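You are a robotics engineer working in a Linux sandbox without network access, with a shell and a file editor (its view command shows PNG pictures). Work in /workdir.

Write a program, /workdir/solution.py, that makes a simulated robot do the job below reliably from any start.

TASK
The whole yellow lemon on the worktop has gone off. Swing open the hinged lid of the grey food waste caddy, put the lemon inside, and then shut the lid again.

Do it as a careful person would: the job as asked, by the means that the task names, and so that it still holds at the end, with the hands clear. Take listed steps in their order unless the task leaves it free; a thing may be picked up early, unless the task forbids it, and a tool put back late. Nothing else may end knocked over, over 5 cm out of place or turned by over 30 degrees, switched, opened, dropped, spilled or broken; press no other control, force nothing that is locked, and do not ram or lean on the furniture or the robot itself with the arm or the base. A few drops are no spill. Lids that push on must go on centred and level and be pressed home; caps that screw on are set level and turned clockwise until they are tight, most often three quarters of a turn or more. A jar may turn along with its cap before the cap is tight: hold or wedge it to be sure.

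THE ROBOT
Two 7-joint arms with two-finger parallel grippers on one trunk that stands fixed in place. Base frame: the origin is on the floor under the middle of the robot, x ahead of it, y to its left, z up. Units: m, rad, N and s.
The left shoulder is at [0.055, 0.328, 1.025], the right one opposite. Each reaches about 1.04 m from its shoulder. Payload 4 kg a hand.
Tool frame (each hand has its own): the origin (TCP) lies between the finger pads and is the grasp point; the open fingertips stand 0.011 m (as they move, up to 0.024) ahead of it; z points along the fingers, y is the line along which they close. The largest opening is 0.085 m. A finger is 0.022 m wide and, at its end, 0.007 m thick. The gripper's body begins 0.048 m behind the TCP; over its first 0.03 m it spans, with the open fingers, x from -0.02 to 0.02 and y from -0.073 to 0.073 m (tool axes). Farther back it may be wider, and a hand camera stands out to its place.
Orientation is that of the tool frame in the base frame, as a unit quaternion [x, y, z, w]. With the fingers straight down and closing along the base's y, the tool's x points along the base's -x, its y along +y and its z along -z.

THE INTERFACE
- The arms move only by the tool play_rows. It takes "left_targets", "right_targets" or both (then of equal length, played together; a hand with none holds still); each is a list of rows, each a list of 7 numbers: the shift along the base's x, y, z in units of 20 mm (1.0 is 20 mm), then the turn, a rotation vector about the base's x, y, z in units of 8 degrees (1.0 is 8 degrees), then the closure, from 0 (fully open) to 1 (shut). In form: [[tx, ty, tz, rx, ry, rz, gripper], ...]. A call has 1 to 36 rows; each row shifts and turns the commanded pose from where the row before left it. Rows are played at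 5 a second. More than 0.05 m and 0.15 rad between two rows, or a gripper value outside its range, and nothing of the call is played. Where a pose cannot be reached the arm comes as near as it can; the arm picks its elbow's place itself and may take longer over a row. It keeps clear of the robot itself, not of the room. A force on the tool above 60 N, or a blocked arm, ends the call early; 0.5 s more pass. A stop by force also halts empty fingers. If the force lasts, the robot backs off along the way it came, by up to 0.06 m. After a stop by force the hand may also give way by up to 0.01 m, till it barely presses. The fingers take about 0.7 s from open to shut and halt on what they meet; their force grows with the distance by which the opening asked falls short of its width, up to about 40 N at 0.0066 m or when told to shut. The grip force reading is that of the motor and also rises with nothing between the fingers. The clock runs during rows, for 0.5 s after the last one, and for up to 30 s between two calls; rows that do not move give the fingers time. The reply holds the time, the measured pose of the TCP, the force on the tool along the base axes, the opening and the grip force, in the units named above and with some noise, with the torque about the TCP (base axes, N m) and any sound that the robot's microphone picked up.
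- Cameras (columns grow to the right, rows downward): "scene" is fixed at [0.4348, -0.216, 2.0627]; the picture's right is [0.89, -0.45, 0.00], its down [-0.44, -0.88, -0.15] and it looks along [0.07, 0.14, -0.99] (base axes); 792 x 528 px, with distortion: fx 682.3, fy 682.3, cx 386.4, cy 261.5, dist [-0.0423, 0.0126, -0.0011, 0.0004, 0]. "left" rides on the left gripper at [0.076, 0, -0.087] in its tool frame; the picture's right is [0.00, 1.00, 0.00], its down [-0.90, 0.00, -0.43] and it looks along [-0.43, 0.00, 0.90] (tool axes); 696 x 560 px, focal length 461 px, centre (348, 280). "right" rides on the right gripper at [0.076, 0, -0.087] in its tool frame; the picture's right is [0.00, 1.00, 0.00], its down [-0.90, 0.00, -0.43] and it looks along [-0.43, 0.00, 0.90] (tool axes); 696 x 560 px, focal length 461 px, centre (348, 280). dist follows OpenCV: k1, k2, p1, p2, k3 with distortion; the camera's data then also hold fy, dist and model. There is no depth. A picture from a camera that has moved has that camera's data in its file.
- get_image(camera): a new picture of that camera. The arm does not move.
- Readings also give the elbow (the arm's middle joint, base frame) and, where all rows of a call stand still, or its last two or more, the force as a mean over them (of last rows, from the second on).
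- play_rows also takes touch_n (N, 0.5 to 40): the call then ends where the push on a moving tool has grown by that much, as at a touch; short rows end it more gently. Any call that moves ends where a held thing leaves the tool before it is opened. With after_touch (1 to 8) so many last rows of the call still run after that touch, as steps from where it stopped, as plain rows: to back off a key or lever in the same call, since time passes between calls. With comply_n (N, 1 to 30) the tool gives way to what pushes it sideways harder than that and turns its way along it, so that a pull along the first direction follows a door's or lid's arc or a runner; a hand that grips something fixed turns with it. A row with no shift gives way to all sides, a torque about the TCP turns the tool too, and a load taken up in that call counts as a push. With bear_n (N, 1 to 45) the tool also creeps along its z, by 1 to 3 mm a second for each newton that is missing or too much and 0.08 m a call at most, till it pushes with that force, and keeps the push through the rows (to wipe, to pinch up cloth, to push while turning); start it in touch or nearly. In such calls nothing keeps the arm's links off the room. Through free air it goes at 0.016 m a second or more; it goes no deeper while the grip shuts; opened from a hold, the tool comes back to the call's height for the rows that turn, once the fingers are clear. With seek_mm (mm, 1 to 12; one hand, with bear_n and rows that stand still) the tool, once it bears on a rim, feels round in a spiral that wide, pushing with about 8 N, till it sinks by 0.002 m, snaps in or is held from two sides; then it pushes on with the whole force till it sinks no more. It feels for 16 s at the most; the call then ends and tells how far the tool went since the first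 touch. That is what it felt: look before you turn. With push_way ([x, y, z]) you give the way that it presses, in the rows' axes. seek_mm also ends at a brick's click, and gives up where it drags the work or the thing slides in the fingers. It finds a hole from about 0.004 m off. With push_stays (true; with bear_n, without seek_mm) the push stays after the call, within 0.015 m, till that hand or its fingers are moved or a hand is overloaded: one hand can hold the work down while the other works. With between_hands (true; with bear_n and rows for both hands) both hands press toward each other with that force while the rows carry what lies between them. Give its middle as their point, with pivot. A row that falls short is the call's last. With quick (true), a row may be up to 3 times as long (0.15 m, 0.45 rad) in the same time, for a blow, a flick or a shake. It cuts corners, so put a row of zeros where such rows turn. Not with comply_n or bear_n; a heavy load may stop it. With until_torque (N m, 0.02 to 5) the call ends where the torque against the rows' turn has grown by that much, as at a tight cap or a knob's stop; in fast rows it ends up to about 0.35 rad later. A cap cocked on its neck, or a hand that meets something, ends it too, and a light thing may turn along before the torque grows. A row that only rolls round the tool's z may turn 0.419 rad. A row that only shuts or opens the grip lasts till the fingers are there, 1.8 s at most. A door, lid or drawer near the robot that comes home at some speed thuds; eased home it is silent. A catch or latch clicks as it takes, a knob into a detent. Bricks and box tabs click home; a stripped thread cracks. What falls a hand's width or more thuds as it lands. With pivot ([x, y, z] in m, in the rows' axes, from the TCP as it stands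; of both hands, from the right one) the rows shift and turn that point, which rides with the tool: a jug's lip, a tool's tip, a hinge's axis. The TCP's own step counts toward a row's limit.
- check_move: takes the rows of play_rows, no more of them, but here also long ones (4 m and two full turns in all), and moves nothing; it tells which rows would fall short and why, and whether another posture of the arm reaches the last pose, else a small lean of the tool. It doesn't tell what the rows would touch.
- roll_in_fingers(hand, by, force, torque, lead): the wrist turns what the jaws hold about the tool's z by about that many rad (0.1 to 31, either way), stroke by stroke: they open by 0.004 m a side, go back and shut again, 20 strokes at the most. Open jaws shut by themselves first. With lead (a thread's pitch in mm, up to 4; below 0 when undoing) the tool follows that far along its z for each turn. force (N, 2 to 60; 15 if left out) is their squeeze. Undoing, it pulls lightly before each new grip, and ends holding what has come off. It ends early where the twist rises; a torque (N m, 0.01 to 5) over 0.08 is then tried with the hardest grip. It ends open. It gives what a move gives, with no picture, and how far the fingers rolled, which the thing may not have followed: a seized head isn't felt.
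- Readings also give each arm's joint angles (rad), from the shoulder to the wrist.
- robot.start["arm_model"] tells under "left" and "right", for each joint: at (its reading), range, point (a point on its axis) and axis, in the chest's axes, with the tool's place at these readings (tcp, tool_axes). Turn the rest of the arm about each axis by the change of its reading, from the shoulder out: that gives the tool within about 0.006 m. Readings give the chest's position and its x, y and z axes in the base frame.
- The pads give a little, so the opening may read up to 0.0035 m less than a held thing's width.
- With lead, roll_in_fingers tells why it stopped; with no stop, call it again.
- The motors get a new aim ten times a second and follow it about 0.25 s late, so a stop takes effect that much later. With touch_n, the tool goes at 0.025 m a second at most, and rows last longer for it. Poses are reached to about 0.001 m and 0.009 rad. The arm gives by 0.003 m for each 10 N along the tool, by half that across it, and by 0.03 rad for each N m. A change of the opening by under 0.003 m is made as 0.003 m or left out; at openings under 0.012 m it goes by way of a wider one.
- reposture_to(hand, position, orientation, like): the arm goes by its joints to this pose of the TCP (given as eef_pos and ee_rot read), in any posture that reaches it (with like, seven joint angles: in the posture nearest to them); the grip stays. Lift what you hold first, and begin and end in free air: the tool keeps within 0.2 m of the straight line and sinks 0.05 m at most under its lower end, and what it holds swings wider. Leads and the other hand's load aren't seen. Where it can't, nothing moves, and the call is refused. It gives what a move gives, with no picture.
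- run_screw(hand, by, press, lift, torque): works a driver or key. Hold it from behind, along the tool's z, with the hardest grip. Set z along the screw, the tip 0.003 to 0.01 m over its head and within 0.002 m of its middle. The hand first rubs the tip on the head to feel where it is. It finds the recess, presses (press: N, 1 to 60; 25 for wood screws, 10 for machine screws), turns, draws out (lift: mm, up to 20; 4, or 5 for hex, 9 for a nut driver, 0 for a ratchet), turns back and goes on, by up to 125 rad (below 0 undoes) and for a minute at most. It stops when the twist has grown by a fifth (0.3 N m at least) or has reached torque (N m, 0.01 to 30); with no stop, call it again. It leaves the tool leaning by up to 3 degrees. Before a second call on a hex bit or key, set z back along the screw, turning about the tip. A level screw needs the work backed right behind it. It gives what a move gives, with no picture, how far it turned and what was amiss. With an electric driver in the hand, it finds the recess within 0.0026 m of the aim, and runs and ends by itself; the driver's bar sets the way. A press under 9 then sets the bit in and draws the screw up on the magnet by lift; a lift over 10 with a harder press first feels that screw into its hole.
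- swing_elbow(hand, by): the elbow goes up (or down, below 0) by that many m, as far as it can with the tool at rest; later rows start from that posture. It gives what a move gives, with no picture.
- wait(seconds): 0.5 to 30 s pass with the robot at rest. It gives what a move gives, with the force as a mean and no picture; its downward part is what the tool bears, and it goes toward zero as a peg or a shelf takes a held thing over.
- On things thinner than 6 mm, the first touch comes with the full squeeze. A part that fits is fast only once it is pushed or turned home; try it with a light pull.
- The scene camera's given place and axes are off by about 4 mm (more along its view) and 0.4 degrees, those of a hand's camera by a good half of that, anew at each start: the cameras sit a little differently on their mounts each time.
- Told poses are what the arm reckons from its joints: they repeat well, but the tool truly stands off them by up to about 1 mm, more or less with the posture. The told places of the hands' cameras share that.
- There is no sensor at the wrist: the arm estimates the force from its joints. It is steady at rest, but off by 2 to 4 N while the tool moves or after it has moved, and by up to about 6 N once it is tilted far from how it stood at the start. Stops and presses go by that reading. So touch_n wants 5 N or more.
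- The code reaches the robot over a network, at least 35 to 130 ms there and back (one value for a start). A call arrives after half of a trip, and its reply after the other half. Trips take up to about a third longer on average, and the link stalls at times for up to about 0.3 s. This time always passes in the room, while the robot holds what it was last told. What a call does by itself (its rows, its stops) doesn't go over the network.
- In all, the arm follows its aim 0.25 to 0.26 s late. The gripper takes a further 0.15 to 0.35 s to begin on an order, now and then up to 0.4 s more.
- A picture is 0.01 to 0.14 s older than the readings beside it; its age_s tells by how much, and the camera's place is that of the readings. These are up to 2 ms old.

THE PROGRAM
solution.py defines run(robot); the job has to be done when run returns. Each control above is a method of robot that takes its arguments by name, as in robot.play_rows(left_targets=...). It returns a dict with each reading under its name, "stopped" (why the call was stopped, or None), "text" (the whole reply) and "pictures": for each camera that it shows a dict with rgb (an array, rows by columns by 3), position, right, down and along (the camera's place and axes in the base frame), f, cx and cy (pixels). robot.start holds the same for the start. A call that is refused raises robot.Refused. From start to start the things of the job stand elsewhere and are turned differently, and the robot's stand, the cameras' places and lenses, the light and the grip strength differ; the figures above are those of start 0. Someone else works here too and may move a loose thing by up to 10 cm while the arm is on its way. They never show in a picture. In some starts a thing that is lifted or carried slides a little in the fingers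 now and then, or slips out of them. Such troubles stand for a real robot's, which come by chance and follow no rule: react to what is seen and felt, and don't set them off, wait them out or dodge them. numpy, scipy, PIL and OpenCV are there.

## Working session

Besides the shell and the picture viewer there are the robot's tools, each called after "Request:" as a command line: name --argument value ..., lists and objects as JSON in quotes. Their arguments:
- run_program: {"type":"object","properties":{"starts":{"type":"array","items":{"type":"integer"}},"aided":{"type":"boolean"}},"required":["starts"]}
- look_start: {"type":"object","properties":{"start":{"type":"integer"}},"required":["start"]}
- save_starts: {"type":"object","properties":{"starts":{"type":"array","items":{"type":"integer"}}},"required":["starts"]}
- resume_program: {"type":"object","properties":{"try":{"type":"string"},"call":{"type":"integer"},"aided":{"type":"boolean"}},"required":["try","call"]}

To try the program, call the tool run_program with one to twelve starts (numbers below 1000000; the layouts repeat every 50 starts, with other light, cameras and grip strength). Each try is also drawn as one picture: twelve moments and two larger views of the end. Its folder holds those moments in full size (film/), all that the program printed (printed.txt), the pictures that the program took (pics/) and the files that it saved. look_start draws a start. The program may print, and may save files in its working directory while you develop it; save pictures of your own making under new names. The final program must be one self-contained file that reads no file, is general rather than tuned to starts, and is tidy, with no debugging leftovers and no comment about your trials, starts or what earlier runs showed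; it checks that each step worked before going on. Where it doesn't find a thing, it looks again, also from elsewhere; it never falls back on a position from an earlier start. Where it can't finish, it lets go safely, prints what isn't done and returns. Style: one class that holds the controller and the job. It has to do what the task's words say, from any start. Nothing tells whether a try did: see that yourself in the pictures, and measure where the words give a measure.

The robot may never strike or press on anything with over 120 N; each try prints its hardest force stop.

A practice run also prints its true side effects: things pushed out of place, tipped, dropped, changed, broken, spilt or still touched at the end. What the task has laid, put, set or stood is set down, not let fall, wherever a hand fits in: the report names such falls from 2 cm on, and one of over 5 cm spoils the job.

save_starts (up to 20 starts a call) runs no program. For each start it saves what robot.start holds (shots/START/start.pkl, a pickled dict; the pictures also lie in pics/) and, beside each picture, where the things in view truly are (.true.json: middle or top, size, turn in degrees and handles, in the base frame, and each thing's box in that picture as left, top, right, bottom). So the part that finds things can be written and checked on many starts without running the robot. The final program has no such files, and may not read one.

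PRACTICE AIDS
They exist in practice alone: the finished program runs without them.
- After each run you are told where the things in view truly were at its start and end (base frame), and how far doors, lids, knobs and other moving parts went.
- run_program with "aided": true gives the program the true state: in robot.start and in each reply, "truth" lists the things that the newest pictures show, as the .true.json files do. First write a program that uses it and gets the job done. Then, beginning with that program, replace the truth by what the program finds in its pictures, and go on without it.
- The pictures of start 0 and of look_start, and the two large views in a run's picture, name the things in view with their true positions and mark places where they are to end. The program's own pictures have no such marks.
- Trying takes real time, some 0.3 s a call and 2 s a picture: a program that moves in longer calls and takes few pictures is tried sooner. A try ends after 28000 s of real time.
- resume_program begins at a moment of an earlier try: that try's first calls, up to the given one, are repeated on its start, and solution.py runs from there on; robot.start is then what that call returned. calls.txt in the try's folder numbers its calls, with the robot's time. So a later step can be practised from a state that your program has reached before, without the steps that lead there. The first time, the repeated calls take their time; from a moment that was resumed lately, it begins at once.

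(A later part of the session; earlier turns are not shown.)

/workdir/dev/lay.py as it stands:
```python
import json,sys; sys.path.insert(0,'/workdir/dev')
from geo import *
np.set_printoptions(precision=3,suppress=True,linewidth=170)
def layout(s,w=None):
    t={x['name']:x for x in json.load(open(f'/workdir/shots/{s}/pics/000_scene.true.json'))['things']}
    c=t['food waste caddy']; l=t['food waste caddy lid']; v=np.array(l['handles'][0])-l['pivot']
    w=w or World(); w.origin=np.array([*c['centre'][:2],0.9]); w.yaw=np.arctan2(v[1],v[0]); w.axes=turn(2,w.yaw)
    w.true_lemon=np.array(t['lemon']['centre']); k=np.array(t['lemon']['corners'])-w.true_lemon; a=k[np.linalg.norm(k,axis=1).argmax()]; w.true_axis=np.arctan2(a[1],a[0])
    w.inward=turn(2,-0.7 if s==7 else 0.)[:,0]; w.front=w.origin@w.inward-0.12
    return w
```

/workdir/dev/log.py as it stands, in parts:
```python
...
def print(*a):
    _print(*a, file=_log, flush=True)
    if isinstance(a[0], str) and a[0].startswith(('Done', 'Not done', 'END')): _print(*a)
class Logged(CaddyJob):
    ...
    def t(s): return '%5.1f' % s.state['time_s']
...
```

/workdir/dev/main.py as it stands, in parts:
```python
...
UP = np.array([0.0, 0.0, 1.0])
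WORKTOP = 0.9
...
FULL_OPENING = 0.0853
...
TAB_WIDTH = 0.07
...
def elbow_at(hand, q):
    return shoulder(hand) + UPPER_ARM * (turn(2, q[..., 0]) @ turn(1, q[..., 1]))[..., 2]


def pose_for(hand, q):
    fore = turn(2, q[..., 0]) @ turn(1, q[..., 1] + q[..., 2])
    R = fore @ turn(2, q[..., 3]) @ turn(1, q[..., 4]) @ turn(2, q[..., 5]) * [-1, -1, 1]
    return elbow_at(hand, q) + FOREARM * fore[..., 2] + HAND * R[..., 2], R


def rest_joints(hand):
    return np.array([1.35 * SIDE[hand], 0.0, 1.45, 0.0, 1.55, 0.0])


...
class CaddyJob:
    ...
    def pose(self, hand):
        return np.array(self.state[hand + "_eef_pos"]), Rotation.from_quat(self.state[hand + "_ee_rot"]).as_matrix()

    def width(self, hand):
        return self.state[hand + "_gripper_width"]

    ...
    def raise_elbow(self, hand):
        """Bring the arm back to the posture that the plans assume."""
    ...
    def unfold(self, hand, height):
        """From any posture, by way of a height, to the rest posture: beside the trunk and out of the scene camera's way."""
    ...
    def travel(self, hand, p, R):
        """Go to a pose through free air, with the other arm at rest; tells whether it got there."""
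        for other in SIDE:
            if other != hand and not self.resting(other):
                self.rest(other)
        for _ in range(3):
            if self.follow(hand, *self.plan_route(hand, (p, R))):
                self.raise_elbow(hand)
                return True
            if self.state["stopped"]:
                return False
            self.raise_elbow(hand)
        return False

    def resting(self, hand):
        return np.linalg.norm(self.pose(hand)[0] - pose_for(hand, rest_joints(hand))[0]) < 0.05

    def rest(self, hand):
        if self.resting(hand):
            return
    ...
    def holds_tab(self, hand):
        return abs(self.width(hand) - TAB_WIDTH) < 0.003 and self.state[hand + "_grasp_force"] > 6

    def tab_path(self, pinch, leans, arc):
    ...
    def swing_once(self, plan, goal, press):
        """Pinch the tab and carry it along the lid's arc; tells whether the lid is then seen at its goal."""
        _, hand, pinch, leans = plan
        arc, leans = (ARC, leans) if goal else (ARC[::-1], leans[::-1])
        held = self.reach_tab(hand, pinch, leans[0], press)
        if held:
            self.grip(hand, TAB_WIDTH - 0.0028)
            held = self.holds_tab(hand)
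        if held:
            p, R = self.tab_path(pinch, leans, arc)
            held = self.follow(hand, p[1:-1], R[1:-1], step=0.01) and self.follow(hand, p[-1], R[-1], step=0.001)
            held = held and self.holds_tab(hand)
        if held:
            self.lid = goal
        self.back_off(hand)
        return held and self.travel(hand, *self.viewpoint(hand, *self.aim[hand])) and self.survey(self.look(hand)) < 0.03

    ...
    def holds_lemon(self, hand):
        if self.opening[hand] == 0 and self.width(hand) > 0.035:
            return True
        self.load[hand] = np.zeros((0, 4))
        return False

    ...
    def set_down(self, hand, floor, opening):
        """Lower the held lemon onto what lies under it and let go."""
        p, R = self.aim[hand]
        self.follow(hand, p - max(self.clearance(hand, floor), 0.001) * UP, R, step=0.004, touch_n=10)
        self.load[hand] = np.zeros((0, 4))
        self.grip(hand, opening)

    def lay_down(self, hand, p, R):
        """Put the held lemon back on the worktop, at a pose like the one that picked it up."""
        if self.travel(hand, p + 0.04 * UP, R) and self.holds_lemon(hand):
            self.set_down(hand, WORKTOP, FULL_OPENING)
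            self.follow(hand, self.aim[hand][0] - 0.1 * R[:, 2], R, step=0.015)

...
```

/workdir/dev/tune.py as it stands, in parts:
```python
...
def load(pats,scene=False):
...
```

```bash
cd /workdir; python - <<'E'
import re,glob,numpy as np
n=0
for f in sorted(glob.glob('runs/020_*/log.txt')):
    out=[]
    for l in open(f):
        m=re.match(r'\s*([\d.]+) at (\w+) \[(.*?)\] elbow off ([\d.]+) -> ([\d.]+) \[(.*?)\]',l)
        if m:
            q=np.array(m[6].split(),float); p=np.array(m[3].split(),float); n+=1
            if abs(abs(p[1])-0.678)<.01 or q[1]<0.05 or abs(q[2])>.8: out.append('%s %s %s %s>%s %s'%(m[1],m[2][0],'REST' if abs(abs(p[1])-0.678)<.01 else p,m[4],m[5],q[:3]))
    print(f); print('\n'.join('   '+o for o in out))
print(n)
E
```

```text
runs/020_start1/log.txt
   73.8 r REST 0.010>0.010 [-0.55 -0.03  0.78]
   179.4 r REST 0.005>0.005 [-1.54  0.   -0.18]
runs/020_start11/log.txt
   28.4 r [ 0.42  -0.246  1.172] 0.024>0.024 [-0.38 -0.27  0.13]
   30.1 r [ 0.422 -0.248  1.151] 0.022>0.022 [-0.37 -0.24  0.13]
   52.8 r REST 0.007>0.007 [-0.87 -0.02  0.48]
   61.2 r [ 0.447 -0.222  1.273] 0.025>0.025 [-0.5  -0.21 -0.24]
   63.8 r [ 0.425 -0.247  1.151] 0.009>0.009 [-0.5  -0.22  0.04]
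   86.8 r REST 0.007>0.007 [-0.84 -0.01  0.52]
   94.3 r [ 0.422 -0.242  1.173] 0.038>0.038 [-0.24 -0.29  0.2 ]
   96.1 r [ 0.424 -0.246  1.151] 0.034>0.034 [-0.24 -0.24  0.22]
   118.7 r REST 0.008>0.008 [-0.78 -0.02  0.56]
   127.4 r [ 0.449 -0.218  1.273] 0.020>0.020 [-0.42 -0.21 -0.2 ]
   130.1 r [ 0.428 -0.246  1.151] 0.015>0.015 [-0.42 -0.21  0.1 ]
   148.4 r REST 0.007>0.007 [-0.74 -0.01  0.61]
   156.9 r [ 0.451 -0.223  1.275] 0.012>0.012 [-0.37 -0.2  -0.14]
   159.5 r [ 0.43  -0.247  1.148] 0.018>0.018 [-0.38 -0.19  0.15]
   182.4 r REST 0.008>0.008 [-0.72 -0.02  0.64]
   191.0 r [ 0.451 -0.219  1.275] 0.008>0.008 [-0.3  -0.21 -0.1 ]
   193.5 r [ 0.433 -0.244  1.148] 0.022>0.022 [-0.31 -0.18  0.2 ]
   223.4 r [ 0.436 -0.217  1.305] 0.012>0.012 [-0.15 -0.25  0.05]
   230.2 r REST 0.010>0.010 [-0.5  -0.03  0.85]
   285.3 l REST 0.009>0.009 [-0.85 -0.02  0.5 ]
   291.1 r [ 0.439 -0.223  1.308] 0.015>0.015 [-0.14 -0.24  0.07]
   316.8 r REST 0.008>0.008 [-0.74 -0.02  0.6 ]
   325.3 r [ 0.432 -0.224  1.31 ] 0.009>0.009 [-0.38 -0.24 -0.08]
   358.8 r [ 0.471 -0.21   1.263] 0.019>0.019 [-0.52 -0.14 -0.33]
   365.5 r REST 0.007>0.007 [-0.94 -0.01  0.4 ]
runs/020_start12/log.txt
   74.0 r REST 0.243>0.057 [ 0.18 -0.15  1.35]
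   85.3 r [ 0.556 -0.023  1.322] 0.117>0.118 [ 3.06 -0.54  1.7 ]
   87.2 r [ 0.555 -0.02   1.321] 0.118>0.119 [ 3.06 -0.54  1.7 ]
   89.0 r [ 0.555 -0.018  1.318] 0.119>0.119 [ 3.06 -0.54  1.7 ]
   99.9 r REST 0.181>0.057 [ 0.13 -0.15  1.31]
   117.2 r [0.491 0.137 1.041] 0.085>0.082 [1.09 0.86 0.88]
   201.1 r REST 0.010>0.010 [-0.54 -0.03  0.8 ]
runs/020_start13/log.txt
   64.5 r REST 0.006>0.006 [-1.31  0.    0.05]
   119.4 l REST 0.006>0.006 [-1.16 -0.01  0.2 ]
   163.9 r REST 0.007>0.007 [-0.98 -0.01  0.37]
runs/020_start14/log.txt
   66.7 r REST 0.006>0.006 [-1.12 -0.01  0.24]
   160.7 r REST 0.005>0.005 [-1.25 -0.    0.1 ]
runs/020_start15/log.txt
   70.3 r REST 0.023>0.023 [-0.14 -0.06  1.15]
   178.2 r REST 0.010>0.010 [-0.54 -0.03  0.81]
runs/020_start17/log.txt
   68.0 r REST 0.008>0.008 [-0.77 -0.02  0.57]
   166.8 r REST 0.006>0.006 [-0.85 -0.01  0.49]
runs/020_start19/log.txt
   74.2 r REST 0.009>0.009 [-0.53 -0.03  0.8 ]
   176.7 r REST 0.008>0.008 [-0.66 -0.02  0.68]
runs/020_start21/log.txt
   72.2 r REST 0.009>0.009 [-0.51 -0.02  0.83]
   166.6 r REST 0.010>0.010 [-0.57 -0.03  0.76]
runs/020_start5/log.txt
   68.8 r REST 0.013>0.013 [-0.29 -0.04  1.03]
   167.3 r REST 0.009>0.009 [-0.56 -0.02  0.78]
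runs/020_start6/log.txt
   31.2 r [ 0.46  -0.252  1.277] 0.043>0.043 [-0.57 -0.09 -1.2 ]
   64.7 r [ 0.468 -0.252  1.301] 0.001>0.001 [ 0.4  -0.03 -0.37]
   74.2 r REST 0.010>0.010 [-0.65 -0.03  0.69]
   129.1 r [ 0.464 -0.258  1.303] 0.002>0.002 [ 0.44 -0.05 -0.31]
   162.9 r [ 0.48  -0.264  1.267] 0.002>0.002 [ 0.44 -0.03 -0.25]
   172.5 r REST 0.009>0.009 [-0.58 -0.02  0.76]
runs/020_start9/log.txt
   68.9 r REST 0.011>0.011 [-0.47 -0.03  0.86]
   170.9 r REST 0.005>0.005 [-0.98 -0.01  0.37]
156
```

```bash
cd /workdir; cat > solution.py <<'E'
import numpy as np
def run(robot):
    def grip(o, n=3):
        t0 = st['t']
        r = robot.play_rows(right_targets=[[0.0]*6+[1-o/0.0853]]*n)
        st['t'] = r['time_s']
        print('ask %.4f n %d -> w %.4f f %.1f dt %.1f' % (o, n, r['right_gripper_width'], r['right_grasp_force'], r['time_s']-t0))
    st = {'t': robot.start['time_s']}
    for o in (0.0672, 0.0672, 0.0672, 0.0667, 0.0667, 0.0667, 0.0662, 0.0662, 0.0662, 0.0655, 0.0655, 0.0655):
        grip(o); grip(0.078, 1)
    grip(0.0672); grip(0.0642); grip(0.0672)
E
```

```text
(no output)
```

Request:
resume_program --try "020_start11" --call 13 --aided true

```text
start 11: the program ran to its end; ended at 91 s after 27 calls; force stops 0; side effects: caddy lid is still touched; picture: runs/021_start11/film.png
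truly, at the start (base frame, m): food waste caddy lid middle [0.568, -0.121, 1.095], turned to -0.0 degrees (shut 0.0, open 108.0); lemon middle [0.607, 0.331, 0.928]; food waste caddy middle [0.569, -0.12, 0.994], turned -49.0 degrees; food waste caddy handle middle [0.64, -0.059, 1.053], turned to -94.0 degrees (shut -94.0, open 94.0)
truly, at the end (base frame, m): food waste caddy lid middle [0.57, -0.119, 1.095], turned to -0.0 degrees (shut 0.0, open 108.0); lemon middle [0.607, 0.331, 0.928]; food waste caddy middle [0.571, -0.119, 0.994], turned -49.0 degrees; food waste caddy handle middle [0.642, -0.057, 1.053], turned to -94.0 degrees (shut -94.0, open 94.0); sponge middle [0.825, -0.34, 0.914]
truly, parts that move: food waste caddy lid turns from 0 (shut) to 108 (open) degrees: -0 at the start, -0 to -0 on the way, -0 at the end; food waste caddy handle turns from -94 (shut) to 94 (open) degrees: -94 at the start, -94 to -94 on the way, -94 at the end
ask 0.0672 n 3 -> w 0.0699 f 5.4 dt 6.0
ask 0.0780 n 1 -> w 0.0780 f 0.1 dt 1.2
ask 0.0672 n 3 -> w 0.0699 f 5.8 dt 1.7
ask 0.0780 n 1 -> w 0.0777 f 0.0 dt 1.2
ask 0.0672 n 3 -> w 0.0699 f 19.6 dt 2.3
ask 0.0780 n 1 -> w 0.0777 f 0.1 dt 1.2
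ask 0.0667 n 3 -> w 0.0699 f 19.6 dt 2.3
ask 0.0780 n 1 -> w 0.0777 f 0.0 dt 1.2
ask 0.0667 n 3 -> w 0.0699 f 19.4 dt 2.2
ask 0.0780 n 1 -> w 0.0777 f 0.0 dt 1.2
ask 0.0667 n 3 -> w 0.0699 f 19.2 dt 2.4
ask 0.0780 n 1 -> w 0.0777 f 0.2 dt 1.6
ask 0.0662 n 3 -> w 0.0699 f 19.4 dt 2.2
ask 0.0780 n 1 -> w 0.0777 f 0.0 dt 1.2
ask 0.0662 n 3 -> w 0.0699 f 19.1 dt 2.2
ask 0.0780 n 1 -> w 0.0777 f 0.1 dt 1.6
ask 0.0662 n 3 -> w 0.0699 f 19.2 dt 3.0
ask 0.0780 n 1 -> w 0.0777 f 0.1 dt 1.2
ask 0.0655 n 3 -> w 0.0699 f 19.7 dt 2.2
ask 0.0780 n 1 -> w 0.0777 f 0.1 dt 1.3
ask 0.0655 n 3 -> w 0.0699 f 19.7 dt 2.2
ask 0.0780 n 1 -> w 0.0777 f 0.1 dt 1.2
ask 0.0655 n 3 -> w 0.0699 f 19.1 dt 2.2
ask 0.0780 n 1 -> w 0.0777 f 0.0 dt 1.2
ask 0.0672 n 3 -> w 0.0699 f 4.5 dt 6.1
ask 0.0642 n 3 -> w 0.0699 f 19.5 dt 1.4
ask 0.0672 n 3 -> w 0.0699 f 19.8 dt 1.2
```

```bash
cd /workdir; python - <<'E'
s=open('dev/main.py').read()
s=s.replace("self.grip(hand, TAB_WIDTH - 0.0028)","self.grip(hand, TAB_WIDTH - 0.0045)")
s=s.replace("""        return abs(self.width(hand) - TAB_WIDTH) < 0.003 and self.state[hand + "_grasp_force"] > 6
""","""        return abs(self.width(hand) - TAB_WIDTH) < 0.0025 and self.state[hand + "_grasp_force"] > 3
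""")
s=s.replace("""    def resting(self, hand):
        return np.linalg.norm(self.pose(hand)[0] - pose_for(hand, rest_joints(hand))[0]) < 0.05
""","""    def resting(self, hand):
        q = rest_joints(hand)
        return (np.linalg.norm(self.pose(hand)[0] - pose_for(hand, q)[0]) < 0.05
                and np.linalg.norm(self.state[hand + "_elbow"] - elbow_at(hand, q)) < 0.035)
""")
s=s.replace("""            self.raise_elbow(hand)
        else:
            self.unfold(hand, WORKTOP + 0.42)
""","""            self.raise_elbow(hand)
        if not self.resting(hand):
            self.unfold(hand, WORKTOP + 0.42)
""")
s=s.replace("""        if self.travel(hand, p + 0.04 * UP, R) and self.holds_lemon(hand):
            self.set_down(hand, WORKTOP, FULL_OPENING)
""","""        if not self.travel(hand, p + 0.04 * UP, R) and self.holds_lemon(hand):
            self.unfold(hand, WORKTOP + 0.42)
            self.travel(hand, p + 0.04 * UP, R)
        if self.holds_lemon(hand):
            self.set_down(hand, WORKTOP, FULL_OPENING)
""")
open('dev/main.py','w').write(s)
E
cat > dev/fault.py <<'E'

_Base = Logged
class Logged(_Base):
    dropped = 0
    def follow(s, hand, p, R, step=0.025, **o):
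        who = __import__('inspect').stack()
        if len(s.load[hand]) and who[1].function == 'travel' and who[2].function == 'put_in' and not s.dropped:
            s.dropped = 1
            frac = [0.15, 0.3, 0.45, 0.6, 0.8][int(abs(s.truth['lemon']['centre'][1]) * 1000) % 5]
            k = max(2, int(len(p) * frac))
            super().follow(hand, p[:k], R[:k], step)
            print(s.t(), 'FAULT drop at', frac, s.pose(hand)[0])
            s.grip(hand, 0.07); s.grip(hand, 0.0)
            s.state['stopped'] = 'the held thing left the tool'
            return False
        return super().follow(hand, p, R, step, **o)
E
cat dev/main.py dev/log.py dev/fault.py > solution.py; python -c "import solution"; rm -f log.txt
```

```text
(no output)
```

Request:
run_program --starts '[11,12,22,24,25,8,20,23,27,7]' --aided true

```text
start 11: the program ran to its end; ended at 210 s after 75 calls; force stops 0; side effects: none; picture: runs/022_start11/film.png
truly, at the start (base frame, m): food waste caddy lid middle [0.568, -0.121, 1.095], turned to -0.0 degrees (shut 0.0, open 108.0); lemon middle [0.607, 0.331, 0.928]; food waste caddy middle [0.569, -0.12, 0.994], turned -49.0 degrees; food waste caddy handle middle [0.64, -0.059, 1.053], turned to -94.0 degrees (shut -94.0, open 94.0)
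truly, at the end (base frame, m): food waste caddy lid middle [0.575, -0.113, 1.095], turned to -0.0 degrees (shut 0.0, open 108.0); lemon middle [0.584, -0.12, 0.932]; food waste caddy middle [0.576, -0.113, 0.994], turned -49.0 degrees
truly, parts that move: food waste caddy lid turns from 0 (shut) to 108 (open) degrees: -0 at the start, -0 to 108 on the way, -0 at the end; food waste caddy handle turns from -94 (shut) to 94 (open) degrees: -94 at the start, -94 to -94 on the way, -94 at the end; pause button slides from 3 (shut) to 0 (open) mm: -0 at the start, -0 to -0 on the way, -0 at the end; spray rocker turns from 12 (shut) to 0 (open) degrees: 0 at the start, 0 to 0 on the way, 0 at the end; spray head slides from 0 (shut) to 150 (open) mm: -0 at the start, -0 to -0 on the way, -0 at the end; tap spout turns from -29 (shut) to 75 (open) degrees: -29.3 at the start, -29.3 to -29.3 on the way, -29.3 at the end; toaster browning dial turns from 0 (shut) to 250 (open) degrees: 100 at the start, 100 to 100 on the way, 100 at the end; strainer knob slides from 0 (shut) to 4 (open) mm: 0 at the start, 0 to 0 on the way, 0 at the end
Done: the lemon lies in the caddy and the lid is shut.
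END 209.8 cpu 21

start 12: the program ran to its end; ended at 271 s after 85 calls; force stops 0; side effects: none; picture: runs/022_start12/film.png
truly, at the start (base frame, m): food waste caddy lid middle [0.586, -0.25, 1.095], turned to -0.0 degrees (shut 0.0, open 108.0); lemon middle [0.492, 0.137, 0.928]; food waste caddy middle [0.586, -0.249, 0.994], turned 28.0 degrees; food waste caddy handle middle [0.541, -0.167, 1.053], turned to -94.0 degrees (shut -94.0, open 94.0)
truly, at the end (base frame, m): food waste caddy lid middle [0.516, -0.121, 1.179], turned to 108.0 degrees (shut 0.0, open 108.0); lemon middle [0.863, 0.361, 0.789]; food waste caddy middle [0.58, -0.235, 0.994], turned 29.0 degrees
truly, parts that move: food waste caddy lid turns from 0 (shut) to 108 (open) degrees: -0 at the start, -0 to 108 on the way, 108 at the end; food waste caddy handle turns from -94 (shut) to 94 (open) degrees: -94 at the start, -94 to -94 on the way, -94 at the end; spray head slides from 0 (shut) to 150 (open) mm: -0 at the start, -0 to -0 on the way, -0 at the end; top drawer slides from 0 (shut) to 475 (open) mm: 0 at the start, 0 to 0 on the way, 0 at the end; strainer knob slides from 0 (shut) to 4 (open) mm: 0 at the start, 0 to 0 on the way, 0 at the end
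Not done: put the lemon inside, shut the lid (the lemon can't be brought into the caddy).
END 270.4 cpu 41

start 22: the program ran to its end; ended at 403 s after 156 calls; force stops 0; side effects: lemon on the floor; picture: runs/022_start22/film.png
truly, at the start (base frame, m): food waste caddy lid middle [0.605, 0.013, 1.095], turned to -0.0 degrees (shut 0.0, open 108.0); lemon middle [0.537, 0.389, 0.928]; food waste caddy middle [0.606, 0.013, 0.994], turned -109.0 degrees
truly, at the end (base frame, m): food waste caddy lid middle [0.742, -0.034, 1.179], turned to 108.0 degrees (shut 0.0, open 108.0); lemon middle [0.507, 0.215, 0.033]; food waste caddy middle [0.619, 0.006, 0.994], turned -108.0 degrees
truly, parts that move: food waste caddy lid turns from 0 (shut) to 108 (open) degrees: -0 at the start, -0 to 108 on the way, 108 at the end; food waste caddy handle turns from -94 (shut) to 94 (open) degrees: -94 at the start, -94 to -94 on the way, -94 at the end; spray rocker turns from 12 (shut) to 0 (open) degrees: 0 at the start, 0 to 0 on the way, 0 at the end; spray head slides from 0 (shut) to 150 (open) mm: -0 at the start, -0 to -0 on the way, -0 at the end; pause button slides from 3 (shut) to 0 (open) mm: -0 at the start, -0 to -0 on the way, -0 at the end; tap spout turns from -29 (shut) to 75 (open) degrees: -29.3 at the start, -29.3 to -29.3 on the way, -29.3 at the end
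Not done: put the lemon inside, shut the lid (the lid's tab can't be held).
END 402.6 cpu 52

start 24: the program ran to its end; ended at 213 s after 75 calls; force stops 0; side effects: none; picture: runs/022_start24/film.png
truly, at the start (base frame, m): food waste caddy lid middle [0.661, -0.238, 1.095], turned to -0.0 degrees (shut 0.0, open 108.0); lemon middle [0.666, 0.405, 0.928]; food waste caddy middle [0.662, -0.237, 0.994], turned -39.0 degrees; food waste caddy handle middle [0.721, -0.164, 1.053], turned to -94.0 degrees (shut -94.0, open 94.0)
truly, at the end (base frame, m): food waste caddy lid middle [0.661, -0.237, 1.096], turned to -0.0 degrees (shut 0.0, open 108.0); lemon middle [0.703, -0.272, 0.933]; food waste caddy middle [0.662, -0.235, 0.995], turned -40.0 degrees
truly, parts that move: food waste caddy lid turns from 0 (shut) to 108 (open) degrees: -0 at the start, -0 to 108 on the way, -0 at the end; food waste caddy handle turns from -94 (shut) to 94 (open) degrees: -94 at the start, -94 to -94 on the way, -94 at the end; toaster browning dial turns from 0 (shut) to 250 (open) degrees: 100 at the start, 100 to 100 on the way, 100 at the end
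Done: the lemon lies in the caddy and the lid is shut.
END 212.4 cpu 19

start 25: the program ran to its end; ended at 208 s after 78 calls; force stops 0; side effects: none; picture: runs/022_start25/film.png
truly, at the start (base frame, m): food waste caddy lid middle [0.562, -0.266, 1.095], turned to -0.0 degrees (shut 0.0, open 108.0); lemon middle [0.535, 0.058, 0.928]; food waste caddy middle [0.561, -0.266, 0.994], turned 114.0 degrees; food waste caddy handle middle [0.475, -0.304, 1.053], turned to -94.0 degrees (shut -94.0, open 94.0)
truly, at the end (base frame, m): food waste caddy lid middle [0.551, -0.272, 1.095], turned to -0.0 degrees (shut 0.0, open 108.0); lemon middle [0.567, -0.307, 0.932]; food waste caddy middle [0.55, -0.272, 0.994], turned 114.0 degrees
truly, parts that move: food waste caddy lid turns from 0 (shut) to 108 (open) degrees: -0 at the start, -0 to 108 on the way, -0 at the end; food waste caddy handle turns from -94 (shut) to 94 (open) degrees: -94 at the start, -94 to -94 on the way, -94 at the end; spray head slides from 0 (shut) to 150 (open) mm: -0 at the start, -0 to -0 on the way, -0 at the end; spray rocker turns from 12 (shut) to 0 (open) degrees: 0 at the start, 0 to 0 on the way, 0 at the end; pause button slides from 3 (shut) to 0 (open) mm: -0 at the start, -0 to -0 on the way, -0 at the end; tap spout turns from -29 (shut) to 75 (open) degrees: -29.3 at the start, -29.3 to -29.3 on the way, -29.3 at the end; strainer knob slides from 0 (shut) to 4 (open) mm: 0 at the start, 0 to 0 on the way, 0 at the end; tap temperature collar turns from 0 (shut) to 80 (open) degrees: 0 at the start, 0 to 0 on the way, 0 at the end
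Done: the lemon lies in the caddy and the lid is shut.
END 207.6 cpu 20

start 8: the program ran to its end; ended at 200 s after 69 calls; force stops 0; side effects: lemon on the floor; picture: runs/022_start8/film.png
truly, at the start (base frame, m): food waste caddy lid middle [0.678, -0.261, 1.095], turned to -0.0 degrees (shut 0.0, open 108.0); lemon middle [0.701, 0.103, 0.928]; food waste caddy middle [0.679, -0.261, 0.994], turned -70.0 degrees; food waste caddy handle middle [0.767, -0.23, 1.053], turned to -94.0 degrees (shut -94.0, open 94.0)
truly, at the end (base frame, m): food waste caddy lid middle [0.792, -0.162, 1.179], turned to 108.0 degrees (shut 0.0, open 108.0); food waste caddy middle [0.668, -0.2, 0.994], turned -73.0 degrees
truly, parts that move: food waste caddy lid turns from 0 (shut) to 108 (open) degrees: -0 at the start, -0 to 108 on the way, 108 at the end; food waste caddy handle turns from -94 (shut) to 94 (open) degrees: -94 at the start, -94 to -94 on the way, -94 at the end; pause button slides from 3 (shut) to 0 (open) mm: -0 at the start, -0 to -0 on the way, -0 at the end; spray rocker turns from 12 (shut) to 0 (open) degrees: 0 at the start, 0 to 0 on the way, 0 at the end; spray head slides from 0 (shut) to 150 (open) mm: -0 at the start, -0 to -0 on the way, -0 at the end; strainer knob slides from 0 (shut) to 4 (open) mm: 0 at the start, 0 to 0 on the way, 0 at the end
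Not done: put the lemon inside, shut the lid (the lemon can't be found).
END 199.5 cpu 20

start 20: the program ran to its end; ended at 165 s after 43 calls; force stops 0; side effects: caddy tipped; caddy was pushed out of place; picture: runs/022_start20/film.png
truly, at the start (base frame, m): food waste caddy lid middle [0.654, -0.123, 1.095], turned to -0.0 degrees (shut 0.0, open 108.0); lemon middle [0.574, 0.077, 0.928]; food waste caddy middle [0.653, -0.122, 0.994], turned 41.0 degrees; food waste caddy handle middle [0.592, -0.051, 1.053], turned to -94.0 degrees (shut -94.0, open 94.0)
truly, at the end (base frame, m): food waste caddy lid middle [0.696, 0.027, 0.972], turned to 89.9 degrees (shut 0.0, open 108.0); lemon middle [0.647, 0.023, 0.929]; food waste caddy middle [0.641, -0.18, 1.004], turned -15.0 degrees
truly, parts that move: food waste caddy lid turns from 0 (shut) to 108 (open) degrees: -0 at the start, -0 to 108 on the way, 89.9 at the end; food waste caddy handle turns from -94 (shut) to 94 (open) degrees: -94 at the start, -94 to -69.8 on the way, -69.8 at the end; spray rocker turns from 12 (shut) to 0 (open) degrees: 0 at the start, 0 to 0 on the way, 0 at the end; pause button slides from 3 (shut) to 0 (open) mm: -0 at the start, -0 to -0 on the way, -0 at the end; spray head slides from 0 (shut) to 150 (open) mm: -0 at the start, -0 to -0 on the way, -0 at the end
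Not done: put the lemon inside, shut the lid (the caddy can't be found).
END 147.3 cpu 32

start 23: the program ran to its end; ended at 227 s after 85 calls; force stops 0; side effects: none; picture: runs/022_start23/film.png
truly, at the start (base frame, m): food waste caddy lid middle [0.709, -0.222, 1.095], turned to -0.0 degrees (shut 0.0, open 108.0); lemon middle [0.737, 0.393, 0.928]; food waste caddy middle [0.71, -0.222, 0.994], turned -65.0 degrees
truly, at the end (base frame, m): food waste caddy lid middle [0.677, -0.171, 1.095], turned to -0.0 degrees (shut 0.0, open 108.0); lemon middle [0.694, -0.193, 0.932]; food waste caddy middle [0.678, -0.171, 0.994], turned -68.0 degrees
truly, parts that move: food waste caddy lid turns from 0 (shut) to 108 (open) degrees: -0 at the start, -0 to 108 on the way, -0 at the end; food waste caddy handle turns from -94 (shut) to 94 (open) degrees: -94 at the start, -94 to -94 on the way, -94 at the end; pause button slides from 3 (shut) to 0 (open) mm: -0 at the start, -0 to -0 on the way, -0 at the end; spray rocker turns from 12 (shut) to 0 (open) degrees: 0 at the start, 0 to 0 on the way, 0 at the end; spray head slides from 0 (shut) to 150 (open) mm: -0 at the start, -0 to -0 on the way, -0 at the end; tap spout turns from -29 (shut) to 75 (open) degrees: -29.3 at the start, -29.3 to -29.3 on the way, -29.3 at the end
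Done: the lemon lies in the caddy and the lid is shut.
END 226.7 cpu 24

start 27: the program ran to its end; ended at 235 s after 83 calls; force stops 0; side effects: none; picture: runs/022_start27/film.png
truly, at the start (base frame, m): food waste caddy lid middle [0.648, -0.355, 1.095], turned to -0.0 degrees (shut 0.0, open 108.0); lemon middle [0.706, 0.12, 0.928]; food waste caddy middle [0.648, -0.356, 0.994], turned 173.0 degrees; food waste caddy handle middle [0.637, -0.449, 1.053], turned to -94.0 degrees (shut -94.0, open 94.0)
truly, at the end (base frame, m): food waste caddy lid middle [0.643, -0.367, 1.095], turned to -0.0 degrees (shut 0.0, open 108.0); lemon middle [0.655, -0.371, 0.932]; food waste caddy middle [0.643, -0.368, 0.994], turned 173.0 degrees
truly, parts that move: food waste caddy lid turns from 0 (shut) to 108 (open) degrees: -0 at the start, -0 to 108 on the way, -0 at the end; food waste caddy handle turns from -94 (shut) to 94 (open) degrees: -94 at the start, -94 to -94 on the way, -94 at the end; spray rocker turns from 12 (shut) to 0 (open) degrees: 0 at the start, 0 to 0 on the way, 0 at the end; spray head slides from 0 (shut) to 150 (open) mm: -0 at the start, -0 to -0 on the way, -0 at the end; strainer knob slides from 0 (shut) to 4 (open) mm: 0 at the start, 0 to 0 on the way, 0 at the end
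Done: the lemon lies in the caddy and the lid is shut.
END 234.9 cpu 21

start 7: the program ran to its end; ended at 217 s after 83 calls; force stops 0; side effects: none; picture: runs/022_start7/film.png
truly, at the start (base frame, m): food waste caddy lid middle [0.424, -0.526, 1.096], turned to -0.0 degrees (shut 0.0, open 108.0); lemon middle [0.669, -0.226, 0.928]; food waste caddy middle [0.424, -0.527, 0.995], turned 144.0 degrees; food waste caddy handle middle [0.368, -0.602, 1.054], turned to -94.0 degrees (shut -94.0, open 94.0); sponge middle [0.414, -0.824, 0.914]; greasy plate middle [0.159, -1.036, 0.91], turned -135.0 degrees
truly, at the end (base frame, m): food waste caddy lid middle [0.418, -0.528, 1.095], turned to -0.0 degrees (shut 0.0, open 108.0); food waste caddy middle [0.417, -0.529, 0.994], turned 144.0 degrees; food waste caddy handle middle [0.362, -0.605, 1.053], turned to -94.0 degrees (shut -94.0, open 94.0); sponge middle [0.414, -0.824, 0.914]
truly, parts that move: food waste caddy lid turns from 0 (shut) to 108 (open) degrees: -0 at the start, -0 to 108 on the way, -0 at the end; food waste caddy handle turns from -94 (shut) to 94 (open) degrees: -94 at the start, -94 to -94 on the way, -94 at the end; pause button slides from 3 (shut) to 0 (open) mm: -0 at the start, -0 to -0 on the way, -0 at the end; spray rocker turns from 12 (shut) to 0 (open) degrees: 0 at the start, 0 to 0 on the way, 0 at the end; spray head slides from 0 (shut) to 150 (open) mm: -0 at the start, -0 to -0 on the way, -0 at the end; tap spout turns from -29 (shut) to 75 (open) degrees: -29.3 at the start, -29.3 to -29.3 on the way, -29.3 at the end
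Done: the lemon lies in the caddy and the lid is shut.
END 217.4 cpu 20
```

```bash
cd /workdir; grep -H FAULT runs/022_*/log.txt; cut -c1-260 runs/022_start20/log.txt | head -60
```

```text
runs/022_start11/log.txt: 91.7 FAULT drop at 0.3 [0.571 0.336 1.013]
runs/022_start12/log.txt:105.0 FAULT drop at 0.45 [0.588 0.133 1.193]
runs/022_start22/log.txt:100.5 FAULT drop at 0.8 [0.619 0.161 1.161]
runs/022_start23/log.txt:114.5 FAULT drop at 0.6 [0.651 0.072 1.107]
runs/022_start24/log.txt: 88.6 FAULT drop at 0.15 [0.665 0.361 0.98 ]
runs/022_start25/log.txt: 87.2 FAULT drop at 0.6 [ 0.589 -0.063  1.122]
runs/022_start27/log.txt:100.2 FAULT drop at 0.15 [0.702 0.026 0.977]
runs/022_start7/log.txt: 93.6 FAULT drop at 0.3 [ 0.617 -0.294  1.005]
runs/022_start8/log.txt:118.1 FAULT drop at 0.6 [0.657 0.057 1.11 ]
 20.2 find_caddy [ 0.655 -0.118  0.899  5.421 -0.     0.   ] 0 true [ 0.653 -0.122] lid -0 xy err [2. 4.] tab err(u,s,n) [-2.1  4.3 -0.7]
 20.2 SWING 1.1 right [-0.009  0.122 -1.   ] [20.  17.5 17.5 17.5]
 32.2 at right [ 0.599 -0.103  1.195] elbow off 0.052 -> 0.052 [ 0.39  0.6  -0.53  0.69  0.69  1.76  1.71]
 32.2 survey 0.0054 score 0.45 true [ 0.653 -0.122] lid -0 xy err [-2.  1.] tab err(u,s,n) [-1.7 -0.8  1.5]
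 34.7 at right [ 0.692 -0.194  1.185] elbow off 0.052 -> 0.052 [ 0.19  0.66 -0.51  0.63  0.68  1.61  1.87]
 34.7 confirm True score 0.38 true [ 0.653 -0.122] lid -0 xy err [-1.  1.] tab err(u,s,n) [-1.6 -0.5  1.5]
 36.5 confirm True score 0.34 true [ 0.653 -0.122] lid -0 xy err [-1.  1.] tab err(u,s,n) [-1.7 -0.5  1.3]
 42.0 grip right 0.0655 0.0705 18.6 [-2.2, -1.0, 1.8]
 59.0 back_off 0.0705 [-1.9, -1.0, -3.2] [1.253, 0.909, 0.398, 1.297, 1.73, 1.831, 1.143]
 66.9 at right [ 0.387 -0.062  1.322] elbow off 0.009 -> 0.009 [1.53 0.23 0.21 1.29 1.1  1.83 2.01]
 66.9 survey 0.0133 score 0.47 true [ 0.643 -0.113] lid 108 xy err [-3. -1.] tab err(u,s,n) [ 0.3 -0.7  1.1]
 66.9 swing True
 77.8 at right [ 0.137 -0.679  1.177] elbow off 0.055 -> 0.055 [ 0.12 -0.14  1.31  1.48  0.15  1.56 -0.14]
 87.0 inside False [0.574, 0.077, 0.928]
 87.0 lemon None [0.574, 0.077, 0.928] []
 96.6 at left [0.621 0.073 1.249] elbow off 0.052 -> 0.052 [ 0.22  0.58 -0.63  0.54  0.41  1.66 -0.65]
 96.6 lemon (array([0.574, 0.079, 0.929]), -1.43) [0.574, 0.077, 0.928] 
107.2 at left [0.137 0.677 1.178] elbow off 0.005 -> 0.005 [-1.39  0.   -0.03  1.44 -0.01  1.55  0.01]
126.3 at right [0.555 0.091 1.038] elbow off 0.011 -> 0.011 [ 0.78  0.82 -0.06  0.66  0.24  1.58  0.96]
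126.3 lemon None [0.578, 0.089, 0.93] []
126.3 PICK right False 0.0853
147.3 at right [ 0.139 -0.677  1.176] elbow off 0.013 -> 0.013 [-0.45 -0.04  0.87  1.48  0.04  1.54 -0.02]
Not done: put the lemon inside, shut the lid (the caddy can't be found).
END 147.3 cpu 32
```

View /workdir/runs/022_start20/film.png

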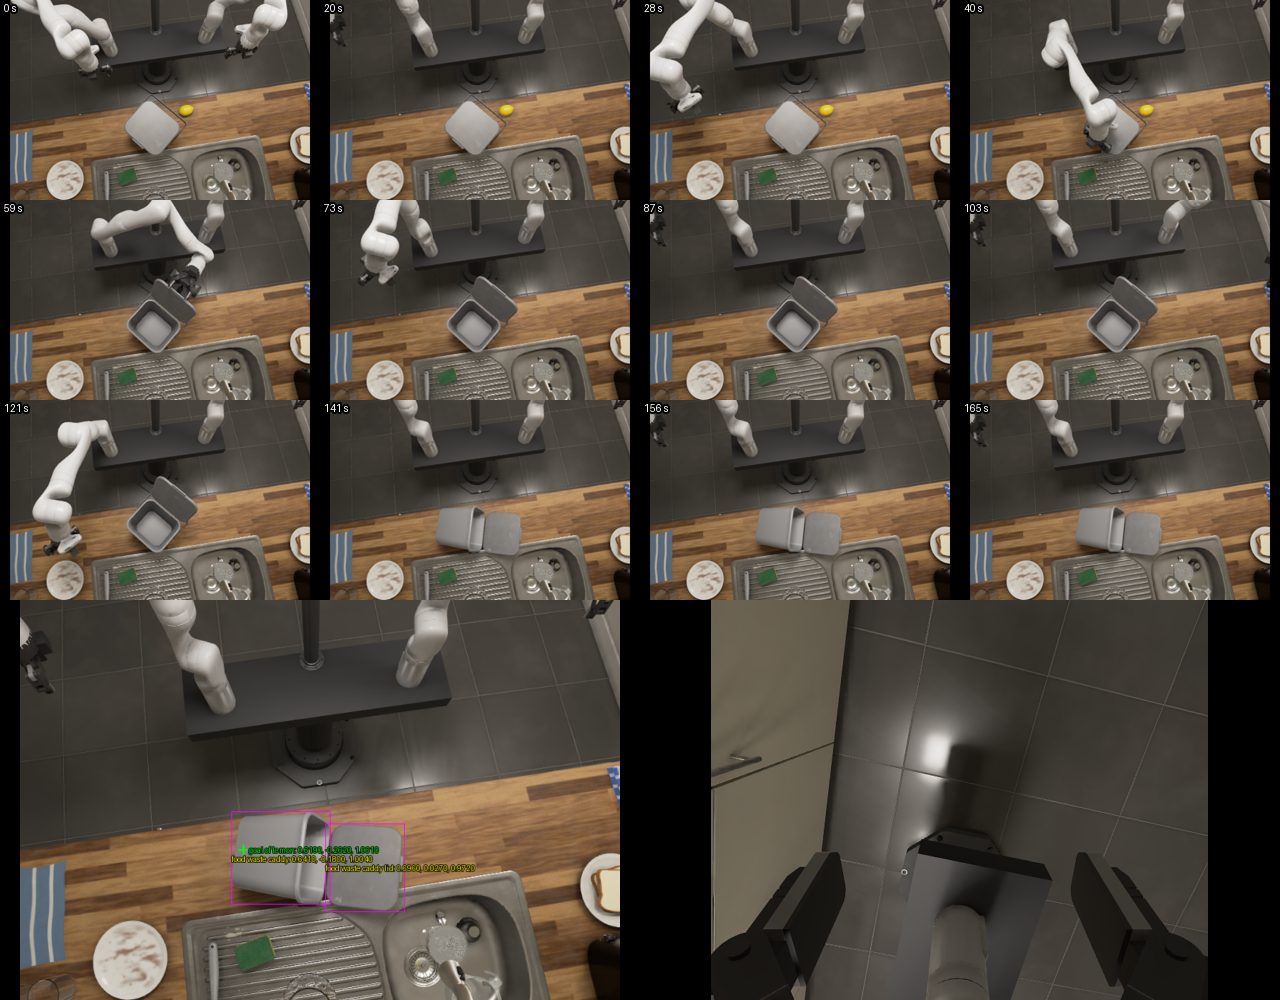

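```bash
cd /workdir; grep -vE '^ *[0-9.]+ at ' runs/022_start22/log.txt | cut -c1-200 | sed -n 14,70p; echo; grep -vE '^ *[0-9.]+ at ' runs/022_start12/log.txt | cut -c1-200 | sed -n 14,50p; cat dev/p3.py
```

```text
 94.7 grip left 0.0000 0.0524 21.3 [-1.8, -2.8, 3.5]
 96.4 PICK left True 0.0524
100.5 FAULT drop at 0.8 [0.619 0.161 1.161]
102.1   ## heard: thud, thud
102.1 grip left 0.0700 0.0704 0.0 [-2.6, 0.4, -1.5]
104.2   ## heard: thud
104.2 grip left 0.0000 0.0 18.9 [-2.5, 0.4, -1.4]
104.2 PUT left False [0.537, 0.389, 0.928] true [0.618 0.007] lid 108 xy err [-1. -1.] tab err(u,s,n) [-0.7  2.2  0.3]
114.0 find_caddy [ 0.619  0.007  0.899  2.809 -0.001  0.001] 0 true [0.618 0.007] lid 108 xy err [ 1. -0.] tab err(u,s,n) [ 258.9    1.4 -182.6]
114.0 SWING 0.6 right [0.009 0.    1.   ] [ -90. -120. -150. -180.]
127.7 survey 0.0200 score 0.47 true [0.618 0.007] lid 108 xy err [-15. -11.] tab err(u,s,n) [ 269.8   17.4 -182.3]
131.1 confirm False score 0.14 true [0.618 0.007] lid 108 xy err [-12. -12.] tab err(u,s,n) [ 269.    12.  -182.7]
131.1 back_off 0.0852 [2.3, 1.2, 1.5] [1.384, 0.747, -0.131, 1.651, 1.449, 1.792, 0.721]
136.2 swing False
146.6 find_caddy [ 0.619  0.007  0.899  2.81  -0.001  0.002] 0 true [0.618 0.007] lid 108 xy err [ 1. -0.] tab err(u,s,n) [ 258.6    1.1 -182.8]
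146.6 SWING 0.6 right [0.009 0.    1.   ] [ -90. -120. -150. -180.]
160.3 survey 0.0200 score 0.47 true [0.618 0.007] lid 108 xy err [-16. -11.] tab err(u,s,n) [ 269.3   15.7 -182.8]
163.7 confirm False score 0.15 true [0.618 0.007] lid 108 xy err [-13. -12.] tab err(u,s,n) [ 268.6   15.2 -183. ]
163.7 back_off 0.0852 [3.2, 1.3, 2.6] [1.607, 0.735, 0.222, 1.676, 1.323, 1.588, 0.756]
168.6 swing False
179.1 find_caddy [ 0.619  0.007  0.9    2.81  -0.     0.001] 0 true [0.618 0.007] lid 108 xy err [ 1. -0.] tab err(u,s,n) [ 258.6    1.4 -182.5]
179.1 SWING 0.7 right [ 0.009  0.    -1.   ] [ -87.5 -117.5 -147.5 -177.5]
191.4 survey 0.0053 score 0.43 true [0.618 0.007] lid 108 xy err [-2.  3.] tab err(u,s,n) [ 263.5   -3.  -183.6]
193.9 confirm True score 0.31 true [0.618 0.007] lid 108 xy err [1. 2.] tab err(u,s,n) [ 258.     0.2 -186.2]
196.1 confirm True score 0.32 true [0.618 0.007] lid 108 xy err [0. 2.] tab err(u,s,n) [ 257.7    0.  -186.6]
201.9 grip right 0.0655 0.0656 0.1 [-0.4, 1.4, 2.4]
201.9 back_off 0.0656 [-0.4, 1.4, 2.4] [1.497, 0.75, 0.417, 1.649, 1.379, 1.295, -2.34]
207.0 swing False
216.5 find_caddy [ 0.62   0.006  0.899  2.815 -0.001  0.001] 0 true [0.619 0.006] lid 108 xy err [ 1. -0.] tab err(u,s,n) [ 259.     1.4 -182.6]
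216.5 SWING 0.7 right [ 0.009  0.    -1.   ] [ -87.5 -117.5 -147.5 -177.5]
229.4 survey 0.0064 score 0.42 true [0.619 0.006] lid 108 xy err [-3.  5.] tab err(u,s,n) [ 263.8   -2.8 -183.6]
231.7 confirm True score 0.31 true [0.619 0.006] lid 108 xy err [0. 2.] tab err(u,s,n) [ 257.6    1.3 -186.8]
233.9 confirm True score 0.32 true [0.619 0.006] lid 108 xy err [-0.  3.] tab err(u,s,n) [ 258.2   -1.  -186.2]
239.4 grip right 0.0655 0.0652 0.1 [0.3, 0.7, 1.6]
239.4 back_off 0.0652 [0.3, 0.7, 1.6] [1.496, 0.745, 0.408, 1.655, 1.382, 1.299, -2.346]
244.5 swing False
254.0 find_caddy [ 0.62   0.006  0.9    2.815 -0.002  0.001] 0 true [0.619 0.006] lid 108 xy err [ 1. -0.] tab err(u,s,n) [ 259.2    1.4 -182.4]
254.0 SWING 1.9 left [ 0.009  0.    -1.   ] [ -65.  -102.5 -137.5 -175. ]
265.0 survey 0.0171 score 0.38 true [0.619 0.006] lid 108 xy err [-14.  -8.] tab err(u,s,n) [ 271.1   12.3 -182.7]
269.0 confirm True score 0.41 true [0.619 0.006] lid 108 xy err [-14. -10.] tab err(u,s,n) [ 267.6   13.  -183.5]
271.2 confirm True score 0.35 true [0.619 0.006] lid 108 xy err [-13. -11.] tab err(u,s,n) [ 267.5   13.3 -183.7]
276.8 grip left 0.0655 0.0652 0.0 [-4.1, -3.5, -0.6]
276.8 back_off 0.0652 [-4.1, -3.5, -0.6] [0.19, 0.152, -0.757, 2.169, 1.904, 0.649, -2.173]
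281.9 swing False
289.7 find_caddy [ 0.62   0.006  0.9    2.815 -0.001  0.001] 0 true [0.619 0.006] lid 108 xy err [ 1. -0.] tab err(u,s,n) [ 258.9    1.4 -182.6]
289.7 SWING 1.9 left [ 0.009  0.    -1.   ] [ -65.  -102.5 -137.5 -175. ]
300.6 survey 0.0058 score 0.38 true [0.619 0.006] lid 108 xy err [-4. -2.] tab err(u,s,n) [ 259.9    2.9 -186.2]
302.4 confirm True score 0.36 true [0.619 0.006] lid 108 xy err [-8. -3.] tab err(u,s,n) [ 265.3    5.9 -184.9]
304.3 confirm True score 0.36 true [0.619 0.006] lid 108 xy err [-8. -4.] tab err(u,s,n) [ 265.1    6.  -185. ]
310.1 grip left 0.0655 0.0652 0.0 [-3.5, -5.4, -0.8]
310.1 back_off 0.0652 [-3.5, -5.4, -0.8] [-0.136, 0.241, -1.131, 2.178, 1.939, 0.75, -2.135]
315.5 swing False
323.3 find_caddy [ 0.62   0.006  0.9    2.815 -0.002  0.001] 0 true [0.619 0.006] lid 108 xy err [ 1. -0.] tab err(u,s,n) [ 259.1    1.2 -182.4]
323.3 SWING 2.4 left [0.009 0.    1.   ] [ -65.  -112.5 -155.  -192.5]
336.8 survey 0.0108 score 0.42 true [0.619 0.006] lid 108 xy err [-9. -5.] tab err(u,s,n) [ 266.7    5.8 -182.8]
339.5 confirm True score 0.22 true [0.619 0.006] lid 108 xy err [-9. -4.] tab err(u,s,n) [ 266.3    5.5 -183.1]
341.5 confirm True score 0.37 true [0.619 0.006] lid 108 xy err [-7. -4.] tab err(u,s,n) [ 266.3    4.2 -183.2]

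 98.8 grip right 0.0000 0.0525 23.7 [-1.6, 0.2, 2.4]
100.7 PICK right True 0.0519
105.0 FAULT drop at 0.45 [0.588 0.133 1.193]
106.8   ## heard: thud
106.8 grip right 0.0700 0.0699 0.0 [0.0, 2.6, -1.8]
108.8 grip right 0.0000 0.0 19.9 [0.0, 2.5, -1.8]
108.8 PUT right False [0.492, 0.137, 0.928] true [ 0.58  -0.235] lid 108 xy err [-3.  0.] tab err(u,s,n) [0.5 0.1 0.6]
122.7 find_caddy [ 0.585 -0.232  0.9    5.23  -0.002 -0.001] 108 true [ 0.58  -0.235] lid 108 xy err [5. 3.] tab err(u,s,n) [-0.8  5.   1.3]
122.7 inside False [0.863, 0.361, 0.789]
122.7 lemon (array([0.801, 0.308, 0.929]), 0.37) [0.863, 0.361, 0.789] 
139.0 lemon None [0.863, 0.361, 0.789] [(array([0.759, 0.295, 0.929]), np.float64(0.4921206179409877), array([0.027, 0.031]))]
139.0 PICK left False 0.0852
148.8 find_caddy [ 0.585 -0.232  0.9    5.23  -0.003 -0.001] 108 true [ 0.58  -0.235] lid 108 xy err [5. 3.] tab err(u,s,n) [-0.6  5.   1.4]
148.8 inside False [0.863, 0.361, 0.789]
148.8 lemon (array([0.801, 0.308, 0.929]), 0.37) [0.863, 0.361, 0.789] 
162.9 lemon None [0.863, 0.361, 0.789] [(array([0.76 , 0.295, 0.929]), np.float64(0.48371415577937865), array([0.027, 0.031]))]
162.9 PICK left False 0.0852
172.7 find_caddy [ 0.585 -0.232  0.9    5.231 -0.002 -0.001] 108 true [ 0.58  -0.235] lid 108 xy err [5. 3.] tab err(u,s,n) [-0.7  5.   1.4]
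172.7 inside False [0.863, 0.361, 0.789]
172.7 lemon (array([0.801, 0.308, 0.929]), 0.37) [0.863, 0.361, 0.789] 
186.9 lemon None [0.863, 0.361, 0.789] [(array([0.76 , 0.296, 0.929]), np.float64(0.5114137005577841), array([0.027, 0.031]))]
186.9 PICK left False 0.0852
196.7 find_caddy [ 0.585 -0.232  0.9    5.231 -0.002 -0.001] 108 true [ 0.58  -0.235] lid 108 xy err [5. 3.] tab err(u,s,n) [-0.7  4.9  1.3]
196.7 inside False [0.863, 0.361, 0.789]
196.7 lemon (array([0.801, 0.308, 0.929]), 0.36) [0.863, 0.361, 0.789] 
212.1 lemon None [0.863, 0.361, 0.789] [(array([0.759, 0.296, 0.929]), np.float64(0.476417750053693), array([0.027, 0.031]))]
212.1 PICK left False 0.0852
221.9 find_caddy [ 0.585 -0.232  0.9    5.23  -0.002 -0.001] 108 true [ 0.58  -0.235] lid 108 xy err [5. 3.] tab err(u,s,n) [-0.5  4.9  1.4]
221.9 inside False [0.863, 0.361, 0.789]
221.9 lemon (array([0.801, 0.308, 0.929]), 0.38) [0.863, 0.361, 0.789] 
236.3 lemon None [0.863, 0.361, 0.789] [(array([0.76 , 0.294, 0.929]), np.float64(0.4706955628020223), array([0.027, 0.031]))]
236.3 PICK left False 0.0852
246.1 find_caddy [ 0.585 -0.232  0.9    5.232 -0.002 -0.001] 108 true [ 0.58  -0.235] lid 108 xy err [5. 3.] tab err(u,s,n) [-0.7  4.7  1.2]
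246.1 inside False [0.863, 0.361, 0.789]
246.1 lemon (array([0.801, 0.308, 0.929]), 0.38) [0.863, 0.361, 0.789] 
260.6 lemon None [0.863, 0.361, 0.789] [(array([0.76 , 0.296, 0.929]), np.float64(0.502871013776272), array([0.027, 0.032]))]
260.6 PICK left False 0.0852
import sys,time,pickle; sys.path.insert(0,'/workdir/dev')
from lay import layout
from main import *
class Fake:
    Refused=KeyError
    def __init__(s,k): s.start=pickle.load(open(f'/workdir/shots/{k}/start.pkl','rb'))
def job(s):
    w=layout(s); j=CaddyJob(Fake(s)); j.caddy=np.r_[w.origin,w.yaw,0,0]
    j.inward,j.front=worktop_edge(j.robot.start['pictures']['scene'],w.origin); return j,w
if __name__=='__main__':
  for s in (map(int,sys.argv[1:]) if sys.argv[1:] else range(30)):
    j,w=job(s); t=time.time(); pl=j.plan_swings()[0]; t1=time.time()
    print(s,w.origin[:2],'%4.0f'%np.degrees(w.yaw),'swing %.1f'%pl[0],pl[1],np.array(pl[2]),np.degrees(pl[3][::6]),'%.1fs'%(t1-t),'lemon',w.true_lemon[:2])
    j.lid=OPEN
    for h in SIDE:
        g=j.plan_grasp(h,w.true_lemon,w.true_axis); load=j.lemon_balls(g[2],w.true_axis); t=time.time(); v,p,R=j.plan_descent(h,load)
        sl=j.slack(h,p,R,np.vstack([hand_balls(.07),load]),OPEN,.012).min(0)
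        print('    %5s grasp %6.1f tilt %2.0f | desc %6.1f h %.3f tilt %2.0f..%2.0f gap %.2f min %.2f@%d %.1fs'%(h,g[0],np.degrees(np.arccos(-g[2][2,2])),v,p[-1,2]-.9,*np.degrees(np.arccos(-R[[0,-1],2,2])),sl[0],sl[1:].min(),sl[1:].argmin()+1,time.time()-t))
```

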